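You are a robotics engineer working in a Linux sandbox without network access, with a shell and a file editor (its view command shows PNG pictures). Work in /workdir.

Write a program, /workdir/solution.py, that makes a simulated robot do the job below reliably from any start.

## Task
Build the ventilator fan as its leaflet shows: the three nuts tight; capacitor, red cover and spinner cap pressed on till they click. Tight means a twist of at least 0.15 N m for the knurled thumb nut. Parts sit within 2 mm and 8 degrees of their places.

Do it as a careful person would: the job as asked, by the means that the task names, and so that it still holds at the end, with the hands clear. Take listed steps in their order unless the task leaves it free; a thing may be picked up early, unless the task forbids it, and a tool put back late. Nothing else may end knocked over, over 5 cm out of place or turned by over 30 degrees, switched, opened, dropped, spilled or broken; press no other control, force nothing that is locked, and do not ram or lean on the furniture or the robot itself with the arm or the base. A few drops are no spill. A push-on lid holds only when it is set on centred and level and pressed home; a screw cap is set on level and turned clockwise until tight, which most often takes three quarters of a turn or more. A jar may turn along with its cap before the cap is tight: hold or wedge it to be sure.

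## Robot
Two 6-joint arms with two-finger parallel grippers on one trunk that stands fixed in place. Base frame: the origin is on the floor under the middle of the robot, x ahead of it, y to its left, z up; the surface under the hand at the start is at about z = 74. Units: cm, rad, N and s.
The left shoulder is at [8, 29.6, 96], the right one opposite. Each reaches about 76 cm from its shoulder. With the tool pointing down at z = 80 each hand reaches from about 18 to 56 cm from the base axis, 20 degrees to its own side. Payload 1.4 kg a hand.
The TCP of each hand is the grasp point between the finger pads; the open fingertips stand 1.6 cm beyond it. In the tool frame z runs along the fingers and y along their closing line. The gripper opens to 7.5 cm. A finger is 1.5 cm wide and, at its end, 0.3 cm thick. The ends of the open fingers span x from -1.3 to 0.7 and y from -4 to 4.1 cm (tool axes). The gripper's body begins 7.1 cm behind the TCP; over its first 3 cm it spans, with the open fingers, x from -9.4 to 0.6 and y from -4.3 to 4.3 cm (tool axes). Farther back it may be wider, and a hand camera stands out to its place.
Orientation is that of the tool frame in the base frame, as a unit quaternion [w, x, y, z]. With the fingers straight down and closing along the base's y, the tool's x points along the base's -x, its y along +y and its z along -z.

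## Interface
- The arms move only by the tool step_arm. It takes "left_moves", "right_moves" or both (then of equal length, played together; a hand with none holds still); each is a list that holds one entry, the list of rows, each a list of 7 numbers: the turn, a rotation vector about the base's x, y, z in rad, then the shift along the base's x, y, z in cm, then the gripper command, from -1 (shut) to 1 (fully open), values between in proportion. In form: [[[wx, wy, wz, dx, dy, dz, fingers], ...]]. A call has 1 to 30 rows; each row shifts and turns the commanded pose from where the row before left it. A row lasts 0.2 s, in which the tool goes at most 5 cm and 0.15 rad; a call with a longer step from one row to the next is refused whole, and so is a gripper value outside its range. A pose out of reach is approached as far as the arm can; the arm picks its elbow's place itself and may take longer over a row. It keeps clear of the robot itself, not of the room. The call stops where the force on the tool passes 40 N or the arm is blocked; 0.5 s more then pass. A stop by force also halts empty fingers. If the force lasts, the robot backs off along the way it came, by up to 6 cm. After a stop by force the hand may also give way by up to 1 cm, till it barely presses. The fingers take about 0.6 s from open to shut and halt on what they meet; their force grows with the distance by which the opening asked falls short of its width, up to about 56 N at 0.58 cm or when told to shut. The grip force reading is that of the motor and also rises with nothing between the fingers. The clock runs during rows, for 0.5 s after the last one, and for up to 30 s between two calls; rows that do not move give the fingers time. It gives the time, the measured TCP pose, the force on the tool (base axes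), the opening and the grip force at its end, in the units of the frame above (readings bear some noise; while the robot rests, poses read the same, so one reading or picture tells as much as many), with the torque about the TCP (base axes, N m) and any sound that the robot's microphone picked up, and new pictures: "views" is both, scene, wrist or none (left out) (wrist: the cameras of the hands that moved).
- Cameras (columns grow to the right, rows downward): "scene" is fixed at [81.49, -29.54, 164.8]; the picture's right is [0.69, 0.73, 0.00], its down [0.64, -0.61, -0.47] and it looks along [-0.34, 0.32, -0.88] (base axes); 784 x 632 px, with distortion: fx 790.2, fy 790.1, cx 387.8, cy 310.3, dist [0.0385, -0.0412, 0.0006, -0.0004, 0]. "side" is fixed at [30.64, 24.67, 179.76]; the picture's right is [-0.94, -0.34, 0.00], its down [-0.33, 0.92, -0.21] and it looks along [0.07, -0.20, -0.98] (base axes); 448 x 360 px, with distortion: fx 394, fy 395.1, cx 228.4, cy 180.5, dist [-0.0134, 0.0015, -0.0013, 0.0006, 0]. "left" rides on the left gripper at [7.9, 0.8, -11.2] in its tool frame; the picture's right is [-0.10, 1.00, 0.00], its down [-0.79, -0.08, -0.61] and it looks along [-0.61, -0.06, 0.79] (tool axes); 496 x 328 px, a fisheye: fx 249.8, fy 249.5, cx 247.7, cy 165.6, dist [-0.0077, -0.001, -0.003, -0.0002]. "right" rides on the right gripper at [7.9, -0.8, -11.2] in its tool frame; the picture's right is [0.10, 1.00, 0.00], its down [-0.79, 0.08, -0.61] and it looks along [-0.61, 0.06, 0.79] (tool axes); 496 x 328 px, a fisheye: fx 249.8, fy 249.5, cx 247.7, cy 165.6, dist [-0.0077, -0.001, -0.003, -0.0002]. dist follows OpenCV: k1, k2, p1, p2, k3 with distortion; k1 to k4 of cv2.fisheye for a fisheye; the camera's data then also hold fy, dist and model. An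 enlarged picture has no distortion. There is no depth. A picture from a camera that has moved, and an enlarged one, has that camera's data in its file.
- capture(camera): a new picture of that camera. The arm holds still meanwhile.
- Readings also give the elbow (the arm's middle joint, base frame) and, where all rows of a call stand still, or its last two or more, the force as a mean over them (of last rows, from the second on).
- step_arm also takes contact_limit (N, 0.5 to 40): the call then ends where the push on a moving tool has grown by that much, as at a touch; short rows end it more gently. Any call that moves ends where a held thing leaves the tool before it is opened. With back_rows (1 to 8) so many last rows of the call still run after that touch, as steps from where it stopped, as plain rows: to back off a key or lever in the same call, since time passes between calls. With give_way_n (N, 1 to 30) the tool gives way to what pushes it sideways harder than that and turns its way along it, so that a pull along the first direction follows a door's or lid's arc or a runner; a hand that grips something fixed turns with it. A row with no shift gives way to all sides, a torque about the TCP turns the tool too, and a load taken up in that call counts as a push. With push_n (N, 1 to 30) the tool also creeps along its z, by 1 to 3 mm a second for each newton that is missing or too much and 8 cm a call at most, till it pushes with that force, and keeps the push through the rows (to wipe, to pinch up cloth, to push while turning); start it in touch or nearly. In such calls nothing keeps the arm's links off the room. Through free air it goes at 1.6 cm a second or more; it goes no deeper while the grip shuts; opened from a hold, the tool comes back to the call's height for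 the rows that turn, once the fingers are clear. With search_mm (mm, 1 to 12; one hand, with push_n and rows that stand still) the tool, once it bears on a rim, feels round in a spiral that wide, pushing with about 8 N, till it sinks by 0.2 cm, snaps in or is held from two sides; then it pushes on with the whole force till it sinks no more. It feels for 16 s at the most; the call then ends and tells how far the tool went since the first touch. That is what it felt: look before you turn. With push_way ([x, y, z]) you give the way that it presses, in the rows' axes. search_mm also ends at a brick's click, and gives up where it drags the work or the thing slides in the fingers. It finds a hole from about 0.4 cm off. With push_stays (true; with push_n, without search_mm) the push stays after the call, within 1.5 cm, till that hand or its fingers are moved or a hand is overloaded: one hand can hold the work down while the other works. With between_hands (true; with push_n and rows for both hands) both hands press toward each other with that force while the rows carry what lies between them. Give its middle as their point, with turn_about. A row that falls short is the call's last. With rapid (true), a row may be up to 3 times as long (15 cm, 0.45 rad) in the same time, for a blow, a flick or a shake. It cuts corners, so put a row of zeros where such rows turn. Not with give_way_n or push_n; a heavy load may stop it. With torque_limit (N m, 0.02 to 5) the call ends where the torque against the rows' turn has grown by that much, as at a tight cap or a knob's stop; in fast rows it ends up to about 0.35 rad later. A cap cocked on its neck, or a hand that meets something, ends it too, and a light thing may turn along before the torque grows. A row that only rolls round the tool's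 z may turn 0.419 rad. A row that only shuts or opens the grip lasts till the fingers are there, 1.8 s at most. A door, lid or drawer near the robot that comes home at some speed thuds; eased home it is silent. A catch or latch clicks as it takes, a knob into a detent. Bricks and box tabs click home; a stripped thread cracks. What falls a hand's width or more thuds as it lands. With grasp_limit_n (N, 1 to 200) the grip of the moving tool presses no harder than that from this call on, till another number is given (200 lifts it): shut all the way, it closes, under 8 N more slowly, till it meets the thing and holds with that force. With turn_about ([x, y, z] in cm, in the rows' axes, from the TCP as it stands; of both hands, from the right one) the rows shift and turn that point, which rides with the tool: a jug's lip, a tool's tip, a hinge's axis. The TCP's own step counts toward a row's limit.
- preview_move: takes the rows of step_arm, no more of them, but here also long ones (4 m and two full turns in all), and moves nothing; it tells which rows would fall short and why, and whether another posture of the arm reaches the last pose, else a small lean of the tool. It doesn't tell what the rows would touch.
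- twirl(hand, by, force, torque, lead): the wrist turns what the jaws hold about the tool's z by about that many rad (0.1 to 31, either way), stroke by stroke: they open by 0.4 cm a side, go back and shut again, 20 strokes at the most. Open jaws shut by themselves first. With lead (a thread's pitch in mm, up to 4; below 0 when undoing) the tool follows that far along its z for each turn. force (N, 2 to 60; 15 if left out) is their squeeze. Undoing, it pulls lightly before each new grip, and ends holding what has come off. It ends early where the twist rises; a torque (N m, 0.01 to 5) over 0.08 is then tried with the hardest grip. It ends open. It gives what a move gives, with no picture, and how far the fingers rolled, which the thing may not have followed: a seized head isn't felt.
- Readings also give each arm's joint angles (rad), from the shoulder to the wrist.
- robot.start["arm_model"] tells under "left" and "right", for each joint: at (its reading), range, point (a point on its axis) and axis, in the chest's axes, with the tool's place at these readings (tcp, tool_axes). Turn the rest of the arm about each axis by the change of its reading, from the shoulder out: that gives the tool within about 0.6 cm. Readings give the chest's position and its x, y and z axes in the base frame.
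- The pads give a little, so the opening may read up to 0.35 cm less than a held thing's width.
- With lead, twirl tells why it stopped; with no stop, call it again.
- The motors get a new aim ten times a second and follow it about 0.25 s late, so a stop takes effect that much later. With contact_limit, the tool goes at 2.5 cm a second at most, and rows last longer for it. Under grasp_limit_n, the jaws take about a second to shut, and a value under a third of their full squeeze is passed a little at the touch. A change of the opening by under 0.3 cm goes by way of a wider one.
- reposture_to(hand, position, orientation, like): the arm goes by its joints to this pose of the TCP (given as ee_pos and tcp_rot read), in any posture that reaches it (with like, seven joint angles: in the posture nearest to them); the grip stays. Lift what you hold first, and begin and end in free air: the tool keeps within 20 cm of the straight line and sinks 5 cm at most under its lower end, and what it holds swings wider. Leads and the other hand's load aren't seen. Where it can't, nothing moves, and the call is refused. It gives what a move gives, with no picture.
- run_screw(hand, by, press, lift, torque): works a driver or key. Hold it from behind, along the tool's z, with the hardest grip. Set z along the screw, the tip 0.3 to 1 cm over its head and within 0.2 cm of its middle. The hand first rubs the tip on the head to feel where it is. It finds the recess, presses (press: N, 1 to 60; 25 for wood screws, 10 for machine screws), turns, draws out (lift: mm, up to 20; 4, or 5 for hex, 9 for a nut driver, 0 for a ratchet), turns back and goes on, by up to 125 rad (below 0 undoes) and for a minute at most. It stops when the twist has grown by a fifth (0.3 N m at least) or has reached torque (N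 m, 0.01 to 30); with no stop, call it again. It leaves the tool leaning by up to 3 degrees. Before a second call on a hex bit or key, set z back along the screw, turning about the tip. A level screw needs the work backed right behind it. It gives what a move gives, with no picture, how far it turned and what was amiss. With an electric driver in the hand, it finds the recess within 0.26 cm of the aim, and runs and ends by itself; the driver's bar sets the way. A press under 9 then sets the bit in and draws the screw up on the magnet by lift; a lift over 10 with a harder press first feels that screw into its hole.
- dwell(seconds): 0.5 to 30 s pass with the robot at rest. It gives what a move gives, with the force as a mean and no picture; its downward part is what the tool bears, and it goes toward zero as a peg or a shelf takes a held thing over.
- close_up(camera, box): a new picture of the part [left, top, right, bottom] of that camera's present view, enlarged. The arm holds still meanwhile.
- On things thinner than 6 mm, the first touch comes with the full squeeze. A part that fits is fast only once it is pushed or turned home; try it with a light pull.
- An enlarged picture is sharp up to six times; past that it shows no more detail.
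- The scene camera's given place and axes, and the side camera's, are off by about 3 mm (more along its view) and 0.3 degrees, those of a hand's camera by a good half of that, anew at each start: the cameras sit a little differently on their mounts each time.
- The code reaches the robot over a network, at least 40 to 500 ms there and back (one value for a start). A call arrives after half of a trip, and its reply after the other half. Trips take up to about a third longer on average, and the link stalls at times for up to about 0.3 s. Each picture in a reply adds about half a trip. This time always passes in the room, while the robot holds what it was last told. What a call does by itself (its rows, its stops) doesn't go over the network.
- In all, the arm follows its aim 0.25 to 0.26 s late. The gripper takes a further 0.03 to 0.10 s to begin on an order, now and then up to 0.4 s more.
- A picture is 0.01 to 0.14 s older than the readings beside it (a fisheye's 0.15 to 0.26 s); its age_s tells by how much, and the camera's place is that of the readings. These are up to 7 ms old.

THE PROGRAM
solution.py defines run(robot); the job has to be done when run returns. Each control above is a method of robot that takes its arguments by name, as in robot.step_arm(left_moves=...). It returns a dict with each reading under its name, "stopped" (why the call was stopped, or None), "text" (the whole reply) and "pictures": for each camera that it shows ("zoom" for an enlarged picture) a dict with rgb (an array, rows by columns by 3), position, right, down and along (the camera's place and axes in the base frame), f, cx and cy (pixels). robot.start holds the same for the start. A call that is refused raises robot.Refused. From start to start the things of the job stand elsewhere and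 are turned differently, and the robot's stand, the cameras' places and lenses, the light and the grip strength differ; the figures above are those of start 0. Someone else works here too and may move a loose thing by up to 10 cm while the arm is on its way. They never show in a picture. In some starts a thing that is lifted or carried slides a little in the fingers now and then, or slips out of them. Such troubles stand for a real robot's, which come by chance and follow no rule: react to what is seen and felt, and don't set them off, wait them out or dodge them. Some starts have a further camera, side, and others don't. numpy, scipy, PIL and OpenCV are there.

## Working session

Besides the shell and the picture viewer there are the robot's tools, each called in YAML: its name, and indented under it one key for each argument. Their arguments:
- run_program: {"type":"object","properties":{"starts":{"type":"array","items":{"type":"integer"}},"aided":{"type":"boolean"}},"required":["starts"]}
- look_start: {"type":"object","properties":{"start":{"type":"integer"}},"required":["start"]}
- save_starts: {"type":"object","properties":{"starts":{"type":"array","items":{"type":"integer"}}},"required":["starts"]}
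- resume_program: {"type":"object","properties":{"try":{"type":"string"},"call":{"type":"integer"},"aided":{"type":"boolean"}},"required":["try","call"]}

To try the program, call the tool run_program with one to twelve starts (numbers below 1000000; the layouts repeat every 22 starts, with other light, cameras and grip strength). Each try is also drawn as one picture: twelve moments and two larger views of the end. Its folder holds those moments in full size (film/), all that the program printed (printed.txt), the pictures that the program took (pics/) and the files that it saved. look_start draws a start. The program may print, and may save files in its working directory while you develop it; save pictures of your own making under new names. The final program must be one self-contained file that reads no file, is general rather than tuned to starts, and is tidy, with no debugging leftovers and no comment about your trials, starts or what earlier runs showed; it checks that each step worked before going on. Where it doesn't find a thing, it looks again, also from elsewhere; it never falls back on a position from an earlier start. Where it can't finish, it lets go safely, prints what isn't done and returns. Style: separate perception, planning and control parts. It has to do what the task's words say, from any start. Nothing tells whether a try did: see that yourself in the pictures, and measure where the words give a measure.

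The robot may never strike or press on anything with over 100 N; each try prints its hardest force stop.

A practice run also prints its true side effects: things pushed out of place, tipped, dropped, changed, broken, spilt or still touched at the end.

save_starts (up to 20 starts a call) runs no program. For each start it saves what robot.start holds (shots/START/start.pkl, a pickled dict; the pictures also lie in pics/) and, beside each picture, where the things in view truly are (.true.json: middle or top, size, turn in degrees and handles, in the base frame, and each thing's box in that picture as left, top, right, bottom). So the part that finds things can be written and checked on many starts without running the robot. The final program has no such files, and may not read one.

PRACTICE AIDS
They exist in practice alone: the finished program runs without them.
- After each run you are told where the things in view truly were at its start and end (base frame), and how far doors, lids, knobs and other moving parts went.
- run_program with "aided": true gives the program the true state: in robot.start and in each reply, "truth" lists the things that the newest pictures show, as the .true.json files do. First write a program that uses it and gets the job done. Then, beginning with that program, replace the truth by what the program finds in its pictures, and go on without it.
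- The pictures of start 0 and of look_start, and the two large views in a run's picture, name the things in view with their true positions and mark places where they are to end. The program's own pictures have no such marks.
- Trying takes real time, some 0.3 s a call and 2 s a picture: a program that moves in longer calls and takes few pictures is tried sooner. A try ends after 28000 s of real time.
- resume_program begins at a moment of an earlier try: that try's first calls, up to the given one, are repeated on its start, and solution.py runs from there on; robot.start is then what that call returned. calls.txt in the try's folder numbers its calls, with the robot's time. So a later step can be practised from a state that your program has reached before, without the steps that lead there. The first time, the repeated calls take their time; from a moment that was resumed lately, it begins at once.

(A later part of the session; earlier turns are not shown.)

```bash
cd /workdir && wc -l src/* && cat dev/brief.sh && ls runs | tail -30
```

```text
   114 src/a_geometry.py
   201 src/b_solids.py
    86 src/c_robot.py
   198 src/d_parts.py
   186 src/e_fitting.py
   200 src/f_calibration.py
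   323 src/g_finding.py
   803 src/h_planning.py
   229 src/i_arm.py
   696 src/j_job.py
  3036 total
#!/bin/bash
# brief.sh RUN from to
awk -v a=$2 -v b=$3 '$1>=a && $1<=b' runs/$1/trace.txt | grep -v "fit \|close_in\|lower\| h [0-9-]\|turn \|pass_gate\|misfit\|secure\|unload\|let_go\|held w\| fit$\|find_frame\|recover\|  z [0-9]\|press_in\|push \|reach_nut\|screw_on" | cut -c1-${4:-130}
020_start299
020_start301
020_start303
020_start304
020_start306
020_start307
021_start311
021_start318
021_start319
021_start320
021_start321
021_start322
021_start323
021_start325
021_start326
021_start327
021_start328
021_start329
022_start329
022_start330
022_start331
022_start332
022_start334
022_start335
022_start336
022_start337
022_start338
022_start339
022_start346
022_start351
```

```bash
cd /workdir && cat src/j_job*
```

```text
# ======================================================================================
# Control: looking, taking and putting down
# ======================================================================================

class Bench:
    """Both arms at the table."""

    def __init__(self, robot):
        self.link = Link(robot)
        self.arms = [Arm(self.link, side) for side in SIDES]
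        self.room = Room(focus_of(self.link.scene_camera))

    def move(self, arm, goal):
        """Brings an arm to some joint readings. Where the robot cuts the way short, it goes on from there."""
        for _ in range(3):
            arm.follow(route(self.room, arm, goal))
            if arm.is_near(arm.calibration.tool(goal)):
                return
        raise Setback(f"the {arm.side} arm does not get to where it should")

    def fold(self, arm, posture):
        if np.abs(arm.q - posture).max() > 0.1:
            self.move(arm, posture)

    def park(self, *arms):
        for arm in arms:
            self.fold(arm, arm.parked)

    def scenes(self):
        """The scene camera's view with the arms out of its way and, if they hide some of it, a second one."""
        for turn in range(1 + any((first != second).any() for first, second in (arm.out_of_view for arm in self.arms))):
            for arm in sorted(self.arms, key=lambda arm: arm.tool[2, 3]):
                self.fold(arm, arm.out_of_view[turn])
            yield self.link.scene()

    def travel(self, arm, tool, opening=None):
        """Brings a hand to a pose, and its empty fingers to an opening as soon as they have room for that."""
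        self.park(*(other for other in self.arms if other is not arm))
        if opening is not None:
            if abs(opening - arm.opening) > 0.3 and (q := room_to_open(self.room, arm, opening)) is not None:
                self.move(arm, q)
            arm.asked = opening
        self.move(arm, arm.joints_for(tool))

    def calibrate(self, arm):
        """Before an arm's first work, its camera looks at the frame from several sides."""
        if arm.calibrated:
            return
        frame, seen = self.room.frame, 0
        for swerve, tilt, distance in ((0, 0.1, 32), (1.1, 0, 28), (-1.1, 0, 28), (0, 0.6, 30)):
            if (tool := viewpoint(self.room, arm, frame.at[:3, 3], distance, swerve, tilt)) is not None:
                self.travel(arm, tool)
                frame.error = 0.15
                seen += self.look_at(arm, frame, again=seen > 0)
        if seen < 2:
            raise FrameLost("the hand does not see the frame")
        arm.calibrated = True

    def in_view(self, arm, *besides):
        if arm.load:
            arm.load.at = arm.load_pose
        return [thing for thing in self.room.without(*besides) if norm(thing.middle - arm.tool[:3, 3]) < 30]

    def look_at(self, arm, thing, least=0.22, again=False):
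        """Corrects a thing's pose from a hand's picture. It tells whether the thing is there."""
        shot = arm.picture_of(thing.outline(), 0.8 + 2 * thing.error + (thing.rival is not None))
        return locate(arm.calibration, shot, thing, arm.opening, self.in_view(arm, thing), least, again)

    def look_at_frame(self, arm):
        for error in (self.room.frame.error, 1.0):
            self.room.frame.error = error
            if self.look_at(arm, self.room.frame):
                return
        raise FrameLost("the frame is not where it was")

    def sight(self, arm, thing, spread):
        shot = arm.picture_of(thing.outline(), 0.8)
        return sight(arm.calibration, shot, thing, spread, arm.opening, self.in_view(arm, thing))

    def look_at_part(self, arm, part):
        shot = arm.picture_of(part.outline(), 0.8)
        return misfit_of(arm.calibration, shot, part, arm.opening, self.in_view(arm, part))

    def look_at_load(self, arm):
        others = self.in_view(arm, arm.load)
        shot = arm.picture_of(arm.load.outline(), 0.8)
        hold = locate_held(arm.calibration, shot, arm.load, arm.hold, arm.grip.hold[:3, 3], arm.opening, others)
        if hold is None:
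            raise Setback(f"the {arm.load.kind.name} does not lie right in the fingers")
        arm.hold = hold

    def survey(self):
        """Looks for missing things with the scene camera."""
        for view in self.scenes():
            for frame in self.room.of_kind(FRAME):
                if (seen := frame_in_scene(view, frame, 1.0)) is not None:
                    view.at = shifted(view.at, (frame.at[:3, 3] - seen[:3, 3]) * [1, 1, 0])
            Finder(view, self.room).find_missing()
            if not self.room.missing():
                return

    def nearest_arm(self, point):
        return min(self.arms, key=lambda arm: norm(point - arm.linkage.base))

    def hover(self, point, distance, swerve=0.0, arm=None):
        """Brings a hand to where its camera sees a point, and gives that arm."""
        arm = arm or self.nearest_arm(point)
        if (tool := viewpoint(self.room, arm, point, distance, swerve, 0.25)) is not None:
            self.travel(arm, tool, WIDEST)
        return arm

    def finder(self, arm, point, radius, room):
        picture, q = arm.picture_of(point + radius * np.array([EX, -EX, EY, -EY]), 0)
        tool = arm.calibration.tool(q)
        return Finder(View(picture, tool @ arm.calibration.lens()), room, gripper_body(tool, arm.opening))

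    def search(self, arm, point, radius, kinds):
        """Looks for missing things round a point with a hand's camera, and gives those that a closer look bears out."""
        known = list(self.room.things)
        self.finder(arm, point, radius, self.room).find_missing(kinds)
        for thing in self.room.without(*known):
            there = self.look_at(arm, thing, 0.24)
            if not there or any(other.kind is thing.kind and other.distance(thing.middle) < 0.3 for other in known):
                self.room.things.remove(thing)
        return self.room.without(*known)

    def sweep(self, kinds):
        """Searches the whole table with the hands' cameras till nothing of these kinds is missing.

        If something still is then, finds that were set aside come back.
        """
        for point in self.room.search_points():
            self.clear_doubts(kinds)
            if not set(kinds) & set(self.room.missing()):
                return
            for thing in self.search(self.hover(point, 28), point, 12, kinds):
                thing.doubtful = thing.kind not in (BOARD, FRAME)
        self.clear_doubts(kinds)
        self.room.take_back(kinds)

    def find(self, kind):
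        count = len(self.room.of_kind(kind))
        self.survey()
        self.clear_doubts([kind])
        if len(self.room.of_kind(kind)) == count:
            self.sweep([kind])
        if len(self.room.of_kind(kind)) == count:
            self.room.ruled_out.clear()
            raise Setback(f"the {kind.name} is not to be found")

    def clear_doubts(self, kinds):
        for _ in range(2):
            for thing in self.room.loose():
                if thing.doubtful and thing.kind in kinds:
                    self.reconsider(thing)

    def identify(self, arm, thing):
        """Tells a white thing from the others. If it proves to be one of them, the two change their kinds."""
        free = self.room.missing() + [other.kind for other in self.room.loose()]
        kinds = [kind for kind in dict.fromkeys(free) if kind.patch[0] == thing.kind.patch[0] == "white"]
        if len(kinds) > 1:
            kind = self.finder(arm, thing.middle, 6, self.room.cleared_of(thing)).likeliest_kind(thing, kinds)
            for other in self.room.loose(kind) if kind is not thing.kind else []:
                other.change_to(thing.kind)
                other.doubtful = True
            thing.change_to(kind)

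    def find_again(self, arm, thing):
        """Looks for a thing where it was, and then round about. It gives what takes its place in the room."""
        self.room.things.remove(thing)
        found = self.search(arm, thing.middle, 3 + thing.kind.radius + thing.kind.height / 2, [thing.kind])
        if found or thing.misses >= 3 or not self.look_at(arm, thing, 0.3):
            for other in found or self.search(arm, thing.middle, 13, [thing.kind]):
                moved = norm(other.middle - thing.middle) > 1.5
                other.doubtful, other.misses = other.doubtful or moved, 0 if moved else thing.misses
                return other
            self.room.things.append(thing)
            return None
        self.room.things.append(thing)
        return thing

    def reconsider(self, thing):
        """Looks afresh, from near by, at a thing. It may lie otherwise, or be gone. Unclear finds need a second side."""
        thing.doubtful, thing.error, seen_at = True, 0.6, None
        for swerve in (0, 0.9, -0.9):
            arm = self.hover(thing.middle, 22, self.swerve_for(thing) + swerve)
            for board in self.room.of_kind(BOARD):
                if abs(footprint_distance(board, thing.middle[None])) < thing.kind.radius + 2:
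                    self.look_at(arm, board)
            if seen_at is not None and self.look_at(arm, thing, 0.4):
                thing.doubtful = False
                return
            self.identify(arm, thing)
            if found := self.find_again(arm, thing):
                thing = found
                if not thing.doubtful or seen_at is not None and norm(thing.middle - seen_at) < 0.9:
                    thing.doubtful = False
                    return
                seen_at = thing.middle
            elif swerve and seen_at is None:
                break
        self.room.rule_out(thing, for_good=seen_at is None)

    def swerve_for(self, thing):
        """A thing that lies on its side is best seen from one of its ends."""
        way, axis = thing.middle - self.nearest_arm(thing.middle).linkage.base, thing.at[:3, 2]
        swerve = wrap(np.arctan2(axis[1], axis[0]) - np.arctan2(way[1], way[0]), np.pi)
        return np.clip(swerve, -1, 1) if thing.kind is FUSE and abs(axis[2]) < 0.5 else 0.0

    def missed(self, thing, why):
        thing.misses += 1
        return Setback(why)

    def aim_at(self, errand):
        """Brings the hand near a thing, and looks at it and its neighbours till the grip is certain."""
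        arm, thing = errand.arm, errand.thing
        for _ in range(3):
            grip = errand.grip
            self.travel(arm, grip.lookout, grip.opening)
            for other in self.room.without(thing, *self.room.of_kind(LEAFLET)):
                if hand_clearance(self.room, grip.tool, grip.opening, [other])[0] < 0.3 + other.error:
                    self.look_at(arm, other)
            if not self.look_at(arm, thing):
                thing.doubtful = True
                raise self.missed(thing, f"the {thing.kind.name} is not where it was")
            if not errand.plan(arm.tool).grip:
                break
            if norm(offset_between(arm.tool, errand.grip.lookout) * [1, 1, 0.5, 5, 5, 5]) < 2.5:
                return
        raise self.missed(thing, f"no good grip on the {thing.kind.name}")

    def reach_in(self, errand):
        """Brings the fingers to a grip. Where they only just clear the ground, they go on till they touch it."""
        self.aim_at(errand)
        arm, thing, grip = errand.arm, errand.thing, errand.grip
        arm.asked = grip.opening
        error = offset_between(arm.tool, grip.tool)
        if norm(np.cross(error[:3], grip.way)) > 0.6 or norm(error[3:]) > 0.08:
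            arm.glide(grip.before(grip.back), rest=1)
        gap = gripper_body(grip.tool, grip.opening).outline()[:, 2].min() - self.room.support(thing.middle)
        goal = shifted(grip.tool, -0.15 * EZ * (gap < 0.2))
        if arm.close_in(goal, grip.way, careful=np.clip(grip.back - 1.3, 1.0, 2.2)) > 0.6:
            arm.back_to(grip.before(grip.back))
            thing.error = 0.6
            raise self.missed(thing, f"the fingers do not get to the {thing.kind.name}")

    def take(self, errand):
        """Grips a thing and lifts it. If it slides off the place where it was gripped, it is put back."""
        self.reach_in(errand)
        errand.arm.unload(14)
        arm, thing, grip, tool = errand.arm, errand.thing, errand.grip, errand.arm.tool
        arm.set_fingers(0)
        if not -0.45 - grip.slack < arm.opening - grip.width < 0.25:
            arm.set_fingers(grip.opening)
            arm.back_to(grip.before(grip.back))
            thing.doubtful = True
            raise self.missed(thing, f"the fingers missed the {thing.kind.name}")
        arm.load, arm.hold, arm.grip, width = thing, inverse(grip.start) @ tool, grip, arm.opening
        arm.back_to(shifted(tool, (way_up(self.room, thing) + grip.lift) * EZ))
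        thing.misses += 1
        if not isinstance(errand, Moving):
            self.look_at_load(arm)
        if arm.opening < width - grip.slack - 0.3:
            self.put_down(arm, None)
            raise Setback(f"the {thing.kind.name} slid in the fingers")
        thing.misses = 0

    def rake(self, errand):
        self.reach_in(errand)
        arm, thing, grip = errand.arm, errand.thing, errand.grip
        arm.glide(shifted(grip.end, -(0.7 if grip.on_top else 0.3) * EZ), 2.5, rest=1)
        arm.back_to(shifted(grip.end, grip.back * EZ - 0.1 * grip.stroke))
        thing.at, thing.doubtful, thing.misses = shifted(thing.at, grip.stroke), True, 0

    def let_go(self, arm):
        """Opens the fingers once the hand hardly presses, so that it does not sink, and draws it back."""
        arm.unload(3.6)
        thing, tool = arm.load, arm.tool
        thing.at, arm.load = arm.load_pose, None
        arm.set_fingers(widest_opening(self.room, tool, arm.opening, self.room.without(thing)))
        self.withdraw(arm, tool, thing)

    def withdraw(self, arm, tool, thing):
        back = max(way_out(self.room, tool, other) for other in [thing, *self.room.around(thing)])
        arm.back_to(backed_off(tool, back))

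    def put_down(self, arm, place):
        """Puts the held thing down at a place or, with none, where it was taken from."""
        thing, place = arm.load, arm.grip.start if place is None else place
        turned_over = angle_between(place[:3, 2], arm.grip.start[:3, 2]) > 0.5 and abs(place[2, 2]) > 0.9
        self.travel(arm, shifted(place @ arm.hold, 2 * EZ))
        with contextlib.suppress(Setback):
            self.look_at_load(arm)
        arm.close_in(shifted(place @ arm.hold, 0.4 * EZ), careful=0.5)
        if thing.kind is FRAME and place is not arm.grip.start and arm.load_pose[2, 3] > place[2, 3] + 1.1:
            for other in self.room.loose():
                other.doubtful |= norm(other.middle - place[:3, 3]) < 20
            raise Setback("something lies under the frame")
        arm.glide(shifted(place @ arm.hold, -0.3 * EZ), 2.0, rest=1)
        self.let_go(arm)
        thing.at = place
        fall = thing.outline()[:, 2].min() - self.room.cleared_of(thing).support(thing.middle)
< truncated lines 303-366 >
...f.arm)
        if self.step.on_shaft and gate == self.step.gates[0]:
            self.look_at_shaft()

    def lower(self, height):
        """Lowers the held part to a height over its seat, a little at a time. It tells whether it got there."""
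        level, stride = self.height, 1.0
        while level > height:
            level, stride = max(level - stride, height), 2.0
            self.arm.glide(self.tool_at(level - 0.3), 3.0, rest=1)
            for force in (6, 9, None):
                if self.height < level + 0.22:
                    break
                if force is None:
                    return False
                self.arm.wiggle(force)
        return True

    def press_in(self):
        """Presses the held part in from its last gate. It tells whether it went in."""
        gate = self.step.gates[-1]
        self.lower(max(gate - 0.45, 0))
        for force in (14, 22, 30):
            if self.clicked or self.height > gate - 0.15 and force > 14:
                break
            self.arm.push(force, 2.4)
        return self.clicked or self.height < 0.1

    def pass_gate(self, gate, height):
        """Lowers the held part past a gate; where it lands on a rim, it tries again a little aside."""
        middle, across = self.aside, unit(self.tool_at(0)[:3, 1] * [1, 1, 0])
        for peck, (along, aside) in enumerate(PECKS):
            self.aside = middle + along * np.cross(across, EZ) + aside * across
            if peck:
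                self.arm.back_to(self.tool_at(gate + 1.6))
            if peck or gate == self.step.gates[0]:
                self.take_aim(gate)
            if self.arm.close_in(self.tool_at(gate + 0.3)) > 1.2:
                break
            if self.press_in() if self.step.clicks and gate == self.step.gates[-1] else self.lower(height):
                return
        raise Setback(f"the {self.step.kind.name} does not go in")

    def set_in(self, errand):
        """Brings the held part to its place, as far down as the fingers can take it."""
        release = errand.destination()
        if release is None:
            raise Setback(f"no way to set the {self.step.kind.name} in")
        self.place = inverse(self.room.frame.at) @ release
        short = THREAD_START - 0.05 if self.step.kind is NUT else self.place[2, 3] - self.step.place[2, 3]
        self.place[:3, 3] = self.step.place[:3, 3]
        gates = self.step.gates
        self.bench.travel(self.arm, self.tool_at(gates[0] + 2.2))
        self.arrived = True
        for gate, height in zip(gates, [gate + 0.7 for gate in gates[1:]] + [short]):
            self.pass_gate(gate, height)
        self.aside = np.zeros(3)

    def look_from_above(self, swerve=0.0):
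        self.bench.hover(self.seat()[:3, 3], 20, swerve, self.arm)

    def misfit(self):
        """How far over its seat the part is seen, and its tilt; None if it is not seen there from any side."""
        for swerve in (0.7, -0.7, None):
            self.bench.look_at_frame(self.arm)
            self.thing.at = self.seat()
            if (seen := self.bench.look_at_part(self.arm, self.thing)) or swerve is None:
                return seen
            self.look_from_above(swerve)

    def press_home(self, height, force):
        """Presses on the part's top with the fingertips."""
        arm, hold = self.arm, pose(DOWN, EZ * (self.thing.kind.height + FINGERTIP))
        places = [(0.0, at) for at in turns_of(self.seat(), 0)]
        place, _ = best_release(self.room, arm, hold, self.step.rim - 0.6, places, 4, self.room.without(self.thing))
        if place is None:
            raise Setback(f"no room to press the {self.step.kind.name} home")
        above = shifted(place @ hold, EZ * max(height + 2, self.step.gates[0] - self.thing.kind.height + 1.5))
        self.bench.travel(arm, above, self.step.rim)
        arm.close_in(shifted(place @ hold, EZ * (height + 0.2)))
        arm.push(force, 3.0)
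        arm.back_to(above)

    def secure(self):
        """Presses the part home till it sits. It tells whether the part is seen in its place at all."""
        forces = (20, 28, 35) if self.step.clicks else (6, 12, 20)
        for presses in range(len(forces) + 1):
            if (seen := self.misfit()) is None:
                return False
            height, tilt = seen
            sits = height < 0.17 + 0.06 * presses and tilt < 0.1 + 0.02 * presses
            if self.clicked or sits and (not self.step.clicks or presses == len(forces)):
                return True
            if presses < len(forces):
                self.press_home(max(height, 0), forces[presses])
        raise Setback(f"the {self.step.kind.name} does not sit right")

    @property
    def nut_height(self):
        return max(THREAD_START - PITCH * self.turns, 0)

    def regrip_nut(self, look):
        """Opens the fingers, turns the hand back and centres it on the nut again."""
        arm = self.arm
        arm.asked = NUT_OPENING
        arm.glide(self.tool_at(self.nut_height + 0.1), spin=1.6, wait=1, rest=1, rapid=True)
        if look:
            self.bench.look_at_frame(arm)
        goal = self.tool_at(self.nut_height)
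        for _ in range(2):
            error = offset_between(arm.tool, goal)
            if 0.18 < max(norm(error[:2]), abs(error[2])) < 0.7:
                arm.nudge(0.8 * error, 1)
        if norm(offset_between(arm.tool, goal)[:3]) > 0.4:
            arm.back_to(self.tool_at(3))
            arm.close_in(goal)

    def turn_nut(self, angle, gently):
        """Grips the nut and turns it clockwise. It tells whether that took a tight nut's twist."""
        arm, start = self.arm, self.arm.tool
        sinking = PITCH * angle / (2 * np.pi) + 0.4 * (self.turns < 1)
        end = turned(self.tool_at(self.nut_height - sinking), -angle * EZ, self.seat()[:3, 3])
        arm.asked = 0
        stopped = arm.glide(end, spin=0.6 if gently else 1.4, wait=1, rest=1, torque_limit=TIGHT, rapid=not gently)
        twist = arm.reading("wrist_torque")[2]
        self.turns += (wrap(yaw_of(start @ inverse(arm.tool)) - 2) + 2) / (2 * np.pi)
        if stopped:
            arm.send([np.r_[SAG * EZ, 0, 0, 0]])
        return bool(stopped) or twist > TIGHT + 0.04

    def reach_nut(self):
        """Brings the hand that can make the longer strokes to the nut. It gives the angle of a stroke."""
        hold, things = pose(DOWN, (FINGERTIP + 0.5) * EZ), self.room.without(self.thing)
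        strokes = {arm: nut_stroke(self.room, arm, self.step, hold, things) for arm in self.bench.arms}
        arm = self.arm = max(strokes, key=lambda arm: strokes[arm][1] + 0.4 * (arm is self.arm))
        start, angle = strokes[arm]
        if start is None:
            raise Setback("no room to turn the nut")
        self.place, arm.hold = inverse(self.room.frame.at) @ start, hold
        self.bench.travel(arm, self.tool_at(3), NUT_OPENING)
        self.bench.look_at_frame(arm)
        arm.close_in(self.tool_at(self.nut_height))
        return angle

    def screw_on(self):
        """Turns the nut down its stud stroke by stroke till it is tight. It tells whether the nut is there at all."""
        angle, stalls = self.reach_nut(), 0
        for stroke in range(90):
            self.thing.at = self.seat(self.nut_height)
            gently = self.nut_height < 0.06 or stalls > 0
            if stroke:
                self.regrip_nut(stroke % 3 == 1 or gently)
            stalls = stalls + 1 if self.turn_nut(min(angle, 2.0) if gently else angle, gently) else 0
            there = abs(self.arm.opening - 2.1) < 0.25
            if not there or stalls == 2 or self.turns > 11:
                break
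        tool = self.arm.tool
        self.arm.set_fingers(NUT_OPENING)
        self.bench.withdraw(self.arm, tool, self.thing)
        if there and stalls < 2:
            raise Setback("the nut does not get tight")
        return there

    def finish(self):
        """Makes the part fast and leaves it. It tells whether the part is seen or felt in its place."""
        if self.arm.load:
            self.bench.let_go(self.arm)
        elif self.step.kind is not NUT:
            self.look_from_above()
        return self.screw_on() if self.step.kind is NUT else self.secure()


# ======================================================================================
# Control: the job
# ======================================================================================

class Job(Bench):
    def __init__(self, robot):
        super().__init__(robot)
        self.steps, self.setback = leaflet(), None

    @property
    def undone(self):
        return [step for step in self.steps if not step.done]

    def prepare(self):
        """Finds all things."""
        if {FRAME, BOARD} & set(self.room.missing()):
            self.survey()
        for kind in (BOARD, FRAME):
            self.sweep([kind])
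            if kind in self.room.missing():
                raise Setback(f"the {kind.name} is not to be seen")
        for arm in self.arms:
            self.calibrate(arm)
        self.sweep(KIT)

    def site_frame(self):
        """Stands the frame where both arms work well, after clearing that place."""
        self.clear_doubts(KIT)
        if (site := choose_site(self.room, self.arms)) is None or site is self.room.frame.at:
            return
        for thing in in_the_way(self.room, site):
            if not (errand := removal(self.room, self.arms, thing, [Thing(FRAME, site)])):
                raise Setback(f"no way to move the {thing.kind.name} aside")
            self.shift(errand)
        if not (errand := first_feasible([Siting(self.room, arm, site) for arm in self.arms])):
            raise Setback("no way to move the frame")
        self.shift(errand)

    def fetch(self, step):
        """Gets a part into a hand in a way that suits its place, and gives that errand."""
        things = self.room.loose(step.kind)
        if things and all(thing.misses > 3 for thing in things):
            self.room.rule_out(things[0], for_good=False)
            self.find(step.kind)
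        for _ in range(9):
            self.clear_doubts([step.kind])
            if not (errand := next_errand(self.room, self.arms, step)):
                for thing in self.room.loose(step.kind):
                    self.reconsider(thing)
                errand = roundabout_errand(self.room, self.arms, step)
            if isinstance(errand, Fitting):
                self.take(errand)
                return errand
            if errand:
                self.shift(errand)
            elif step.kind in self.room.missing():
                self.find(step.kind)
            else:
                for thing in self.room.loose(step.kind):
                    thing.misses += 1
                raise Setback(f"no way to take the {step.kind.name}")
        raise Setback(f"the {step.kind.name} does not come to lie well")

    def bring(self, step):
        """Fetches a part and sets it in. One that slips out right over its place may have fallen into it."""
        errand = self.fetch(step)
        arm, fitter = errand.arm, Fitter(self, errand.arm, step, errand.thing)
        try:
            fitter.set_in(errand)
        except Setback:
            if not (arm.lost_load and fitter.arrived):
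                raise
            arm.load, arm.asked, fitter.aside = None, arm.grip.opening, np.zeros(3)
            arm.back_to(fitter.tool_at(step.gates[0] + 3))
        self.room.frame.fitted.append(errand.thing)
        step.fitter = fitter

    def fit(self):
        """Does the next step. If a part for the shaft is not in place then, the one before it is checked again."""
        step = self.undone[0]
        if not step.fitter:
            self.bring(step)
        step.done = step.fitter.finish()
        if not step.done:
            part, step.fitter = step.fitter.thing, None
            self.room.frame.fitted.remove(part)
            self.room.things.remove(part)
            self.room.last_missed = part.middle
            if step.on_shaft:
                self.steps[self.steps.index(step) - 1].done = False
            self.survey()
            raise Setback(f"the {step.kind.name} is not in its place")

    def look_over(self):
        """Makes sure that the parts which show on the finished fan are still in their places."""
        for step in self.steps:
            if step.kind in (CAPACITOR, COVER, PROPELLER):
                step.fitter.look_from_above()
                step.done = step.fitter.misfit() is not None

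    def find_frame(self, lost):
        frames = self.room.of_kind(FRAME)
        if frames and frames[0].fitted:
            for view in self.scenes() if lost else []:
                if (at := frame_in_scene(view, frames[0], 5)) is not None:
                    frames[0].move_to(at)
                    frames[0].error = 0.8
                    return
        elif not frames or lost or frames[0].doubtful and frames[0].misses:
            self.room.things = self.room.without(*frames)
            self.survey()
            self.sweep([FRAME])
            if FRAME in self.room.missing():
                raise Setback("the frame is not to be seen")

    def recover(self, setback):
        """Gets the hands clear and empty again, and makes sure of the frame."""
        for arm in self.arms:
            if arm.lost_load:
                self.room.things.remove(arm.load)
                self.room.last_missed, arm.load = arm.tool[:3, 3], None
            if arm.tool[2, 3] < TABLE + 15 and (q := raised(arm, arm.tool, TABLE + 16)) is not None:
                arm.back_to(arm.calibration.tool(q))
            if arm.load and arm.load.kind in (FRAME, ROTOR):
                self.put_down(arm, None)
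            elif arm.load:
                self.put_down(arm, Errand(self.room, arm, arm.load).destination())
        self.find_frame(isinstance(setback, FrameLost))

    def attempt(self, work, *arguments, tries=6):
        """Does a piece of work, and after a setback does it again. It tells whether it got done."""
        for _ in range(tries):
            try:
                if self.setback:
                    self.recover(self.setback)
                self.setback = None
                work(*arguments)
                return True
            except Setback as setback:
                print(f"Setback: {setback}.")
                self.setback = setback
        return False

    def build(self):
        if self.attempt(self.prepare):
            self.attempt(self.site_frame)
            for _ in range(len(self.steps) + 4):
                if not self.undone or not self.attempt(self.fit, tries=10):
                    break
            if not self.undone:
                self.attempt(self.look_over)
        self.attempt(self.park, *self.arms)


def run(robot):
    job = Job(robot)
    job.build()
    names = ", ".join(step.kind.name for step in job.undone)
    print(f"Not done: {names}." if names else "The fan is built.")
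```

```bash
cd /workdir && sed -n 300,368p src/j_job.py; cat src/i_arm.py
```

```text
        self.let_go(arm)
        thing.at = place
        fall = thing.outline()[:, 2].min() - self.room.cleared_of(thing).support(thing.middle)
        thing.at, thing.error = shifted(place, -fall * EZ), 0.3
        thing.doubtful = not self.look_at(arm, thing) or turned_over and not thing.kind.two_ended

    def shift(self, errand):
        if isinstance(errand, Raking):
            self.rake(errand)
        else:
            self.take(errand)
            self.put_down(errand.arm, errand.destination())


# ======================================================================================
# Control: fitting a part
# ======================================================================================

PECKS = [(0, 0), (0, 0), (0.18, 0), (-0.18, 0), (0, 0.16), (0, -0.16), (0.34, 0), (-0.34, 0),
         (0.2, 0.18), (-0.2, -0.18), (0.2, -0.18), (-0.2, 0.18)]
THREAD_START, PITCH, TIGHT = 0.5, 0.08, 0.26


class Fitter:
    """One arm puts one part into its place on the frame."""

    def __init__(self, bench, arm, step, thing):
        self.bench, self.room, self.arm, self.step, self.thing = bench, bench.room, arm, step, thing
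        self.place, self.aside, self.snaps = step.place, np.zeros(3), bench.link.snaps
        self.arrived, self.turns = False, 0.0

    @property
    def clicked(self):
        return self.bench.link.snaps > self.snaps

    @property
    def height(self):
        """How far the held part is over its seat."""
        return self.arm.load_pose[2, 3] - (self.room.frame.at @ self.place)[2, 3]

    @property
    def rotor(self):
        return self.room.of_kind(ROTOR)[0]

    def seat(self, height=0.0):
        """The part's pose so far over its place; near the shaft's tip it follows the shaft's lean."""
        frame = self.room.frame.at
        at = shifted(frame @ self.place, height * EZ)
        if self.step.on_shaft:
            tip = carry(self.rotor.at, ROTOR.height * EZ)
            at = shifted(at, (tip - frame[:3, 3]) * [1, 1, 0] * np.clip((at[2, 3] - tip[2]) / 3 + 1.3, 0, 1))
        return at

    def tool_at(self, height):
        return shifted(self.seat(height), self.aside) @ self.arm.hold

    def look_at_shaft(self):
        """Finds how the rotor leans in its bearing."""
        self.rotor.at = self.room.frame.at @ pose(None, ROTOR_FOOT * EZ)
        play = 0.008 if any(part.kind is SHIELD for part in self.room.frame.fitted) else 0.025
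        fit = self.bench.sight(self.arm, self.rotor, spread_of([0.03, 0.03, 0.04], play, pivot=0.7 * EZ))
        if fit.score > 0.15:
            self.rotor.at = fit.at

    def take_aim(self, gate):
        self.bench.look_at_load(self.arm)
        self.bench.look_at_frame(self.arm)
        if self.step.on_shaft and gate == self.step.gates[0]:
            self.look_at_shaft()
# ======================================================================================
# Control: one arm
# ======================================================================================

STILL = [np.zeros(6)]
STIFFNESS, SAG = 4.5, 0.5


class Setback(Exception):
    """A step did not go as planned; it may be tried again."""


class FrameLost(Setback):
    """The frame has to be found again."""


class Link:
    """The robot and its newest readings. snaps counts the catches heard to take, less those heard to let go."""

    def __init__(self, robot):
        self.robot, self.readings, self.snaps = robot, dict(robot.start), 0
        self.scene_camera = camera_pose(robot.start["pictures"]["scene"])

    def call(self, control, **arguments):
        try:
            reply = getattr(self.robot, control)(**arguments)
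        except self.robot.Refused as refusal:
            raise Setback(f"the robot refused {control}: {refusal}") from refusal
        self.readings.update(reply)
        heard = " ".join(line for line in reply["text"].splitlines() if line.startswith("heard"))
        self.snaps += ("snap" in heard or "click" in heard) - ("pop" in heard)
        return reply

    def close_up(self, camera, box):
        return self.call("close_up", camera=camera, box=[int(round(side)) for side in box])["pictures"]["zoom"]

    def scene(self):
        """A sharp view of the whole table, from nine enlarged pictures."""
        whole = self.call("capture", camera="scene")["pictures"]["scene"]
        size = np.array(whole["rgb"].shape[1::-1])
        corners = pixel_grid([0, 0], 0.627 * size, 3)
        return View(stitched(whole, [self.close_up("scene", [*low, *(low + 0.372 * size)]) for low in corners]))


def box_round(pixels, size, margin, aspect=1.0):
    """A box inside a picture of that size, round some pixels, not enlarged more than is sharp."""
    low, high = np.clip([pixels.min(0) - margin, pixels.max(0) + margin], 0, size)
    width = np.clip(max((high - low) * [1, aspect]), size[0] / 6, min(size[0], size[1] * aspect))
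    extent = np.array([width, width / aspect])
    corner = np.clip((low + high - extent) / 2, 0, size - extent)
    return [*corner, *(corner + extent)]


class Arm:
    """Moves one hand. Poses of the tool are true ones, as the calibration tells them.

    aim is where the readings are meant to be. What the joints' lag needs on top of that stays in the
    robot's command from move to move.
    """

    def __init__(self, link, side):
        self.link, self.side = link, side
        self.linkage = Linkage(side, link.readings["chest position"])
        self.optics = link.robot.start["pictures"][side]
        self.parked = folded(0.0 if side == "left" else -0.3)
        self.out_of_view = out_of_view(self.linkage, link.scene_camera)
        self.aim = self.linkage.tool(self.q)
        self.calibration = Calibration(self.linkage, inverse(self.aim) @ camera_pose(self.optics))
        self.calibrated, self.asked = False, WIDEST
        self.load, self.hold, self.grip = None, None, None

    def reading(self, name):
        return self.link.readings[f"{self.side}_{name}"]

    @property
    def q(self):
        return np.delete(self.reading("joint angles"), 2)

    @property
    def tool(self):
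        return self.calibration.tool(self.q)

    @property
    def opening(self):
        return self.reading("gripper_width")

    @property
    def load_pose(self):
        return self.tool @ inverse(self.hold)

    @property
    def lost_load(self):
        return self.load is not None and self.opening < max(0.12, 0.6 * (self.grip.width - self.grip.slack) - 0.1)

    def is_near(self, tool):
        offset = offset_between(self.tool, tool)
        return norm(offset[:3]) < 3.5 and norm(offset[3:]) < 0.25

    def joints_for(self, tool):
        """The joint readings for a pose or, if that is just too far, for one a little nearer."""
        inward = unit(self.linkage.base - tool[:3, 3])
        for pull in np.arange(0, 2, 0.15):
            if (q := self.calibration.readings(shifted(tool, pull * inward), -0.1)) is not None:
                return q
        raise Setback(f"the {self.side} arm cannot reach that far")

    def send(self, rows, **options):
        """Plays rows of shifts and turns. It gives why the arm was stopped, if it was."""
        fingers = float(np.clip(2 * self.asked / WIDEST - 1, -1, 1))
        for first in range(0, len(rows), 30):
            moves = [[*map(float, row[3:]), *map(float, row[:3]), fingers] for row in rows[first:first + 30]]
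            reply = self.link.call("step_arm", **{f"{self.side}_moves": [moves]}, **options)
            stopped = reply["stopped"] or "leant on" in reply["text"] and "it touched something"
            cut_short = stopped or "out of reach" in reply["text"]
            if cut_short:
                self.aim = self.linkage.tool(self.q)
            if self.lost_load:
                raise Setback(f"the {self.load.kind.name} slipped out of the fingers")
            if cut_short:
                return stopped or None
        return None

    def play(self, joints, wait=0, rest=0, **options):
        aims = [self.aim] + [self.linkage.tool(q) for q in joints]
        self.aim = aims[-1]
        return self.send(wait * STILL + [offset_between(a, b) for a, b in itertools.pairwise(aims)] + rest * STILL,
                         **options)

    def follow(self, path, speed=18.0):
        """Goes through some joint readings. It starts and ends gently, and lets the arm catch up at corners."""
        fine = np.vstack([strung(np.array(path), 0.02), path[-1]])
        tools = [self.linkage.tool(q) for q in fine]
        steps = np.array([offset_between(a, b) for a, b in itertools.pairwise(tools)])
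        bends = np.r_[0, norm(np.diff(unit(steps[:, :3]), axis=0))] if len(path) > 2 else 0
        durations = np.maximum(norm(steps[:, :3]) / speed, norm(steps[:, 3:]) / 0.65) + 0.2 * bends
        times = np.r_[0, np.cumsum(durations + 1e-9)]
        count = int(times[-1] / 0.2) + 3
        pace = np.minimum(np.minimum(np.arange(count), np.arange(count)[::-1]) * 0.4 + 0.25, 1)
        at_times = np.cumsum(pace) / pace.sum() * times[-1]
        self.aim = tools[0]
        joints = np.column_stack([np.interp(at_times, times, column) for column in fine.T])
        if stopped := self.play(joints, rest=1):
            raise Setback(f"the {self.side} arm was stopped on its way: {stopped}")

    def glide(self, goal, speed=5.0, spin=0.5, **options):
        """Goes straight to a pose. It gives why the arm was stopped, if it was."""
        start = self.calibration.tool(self.linkage.joints(self.aim))
        offset = offset_between(start, goal)
        count = int(max(norm(offset[:3]) / (0.2 * speed), norm(offset[3:]) / (0.2 * spin))) + 1
        return self.play([self.joints_for(nudged(start, offset * (k + 1) / count)) for k in range(count)], **options)

    def nudge(self, offset, rows=2):
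        """Moves the command by a small offset from where the tool is, and leaves the aim as it was."""
        step = offset_between(self.linkage.tool(self.q), self.linkage.tool(self.joints_for(nudged(self.tool, offset))))
        rows = max(rows, int(max(norm(step[:3]), norm(step[3:]) / 0.1)) + 1)
        return self.send([step / rows] * rows + STILL)

    def close_in(self, goal, way=-EZ, stride=0.5, careful=1.5):
        """Comes to a pose along a line in short strides, making up for the joints' lag at each.

        Going on in one direction keeps the joints' friction the same. It gives how far off the hand ends.
        """
        idle, before = 0, np.inf
        for count in range(9):
            error = offset_between(self.tool, goal)
            left = error[:3] @ way
            idle, before = idle + (left > before - 0.08), left
            if count and left < 0.1 or idle > 2 or idle and self.reading("ft_force") @ way < -15:
                break
            advance = left - careful if left > careful + stride else left / max(np.ceil(left / stride - 0.2), 1)
            gain = 0.7 if count else 0.9
            if self.nudge(np.r_[gain * (error[:3] - left * way) + advance * way, gain * error[3:] * (count < 2)]):
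                return np.inf
        self.aim = self.linkage.tool(self.joints_for(goal))
        return norm(offset_between(self.tool, goal)[:3])

    def back_to(self, goal):
        """Draws the hand back to a pose, however far its command has run on into what it touched."""
        for _ in range(3):
            way = goal[:3, 3] - self.tool[:3, 3]
            self.aim = self.linkage.tool(self.q)
            self.glide(shifted(goal, 0.6 * unit(way)), rest=1)
            if (goal[:3, 3] - self.tool[:3, 3]) @ unit(way) < 0.7:
                return

    def set_fingers(self, opening):
        self.asked = opening
        self.send(2 * STILL)

    def ease_off(self):
        self.send(10 * STILL, push_n=1, push_way=[0, 0, -1])
        self.aim[2, 3] = self.reading("ee_pos")[2] - np.clip(self.reading("mean force")[2] / STIFFNESS, 0, 1.5)

    def unload(self, force):
        """Raises the command till the hand presses down with less than a force."""
        height = self.reading("ee_pos")[2]
        for _ in range(5):
            if self.reading("ft_force")[2] < force or self.reading("ee_pos")[2] > height + 0.15:
                return
            self.aim = shifted(self.aim, 0.4 * EZ)
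            self.send([np.r_[0.4 * EZ, 0, 0, 0]] + STILL)

    def push(self, force, seconds):
        """Pushes straight down, then eases off to a light touch."""
        self.send(round(seconds / 0.2) * STILL, push_n=force, push_way=[0, 0, -1])
        self.ease_off()

    def wiggle(self, force):
        """Bears down for a moment while the aim circles, too little to slide but enough to free a jam."""
        depth = self.aim[2, 3] - self.reading("ee_pos")[2] + force / STIFFNESS
        angles = np.arange(15) * np.pi / 3
        swell = np.minimum(np.minimum(np.arange(15), np.arange(15)[::-1]) / 2, 1)
        path = np.stack([0.4 * np.cos(angles), 0.4 * np.sin(angles), -depth + 0 * angles], 1) * swell[:, None]
        self.send([np.r_[step, 0, 0, 0] for step in np.diff(path, axis=0)])

    def picture_of(self, points, margin=1.0):
        """A picture round some points, and the joint readings when it was taken."""
        camera = self.tool @ self.calibration.lens()
        local = carry(inverse(camera), points)
        across = norm(local[:, :2])
        pixels = local[:, :2] * (np.arctan2(across, local[:, 2]) / across)[:, None] * self.optics["f"]
        pixels += [self.optics["cx"], self.optics["cy"]]
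        size = np.array(self.optics["rgb"].shape[1::-1])
        margin *= self.optics["f"] / norm(local.mean(0))
        picture = self.link.close_up(self.side, box_round(pixels, size, margin))
        q = self.linkage.joints(camera_pose(picture) @ inverse(self.calibration.mount))
        return picture, self.q if q is None else q
```

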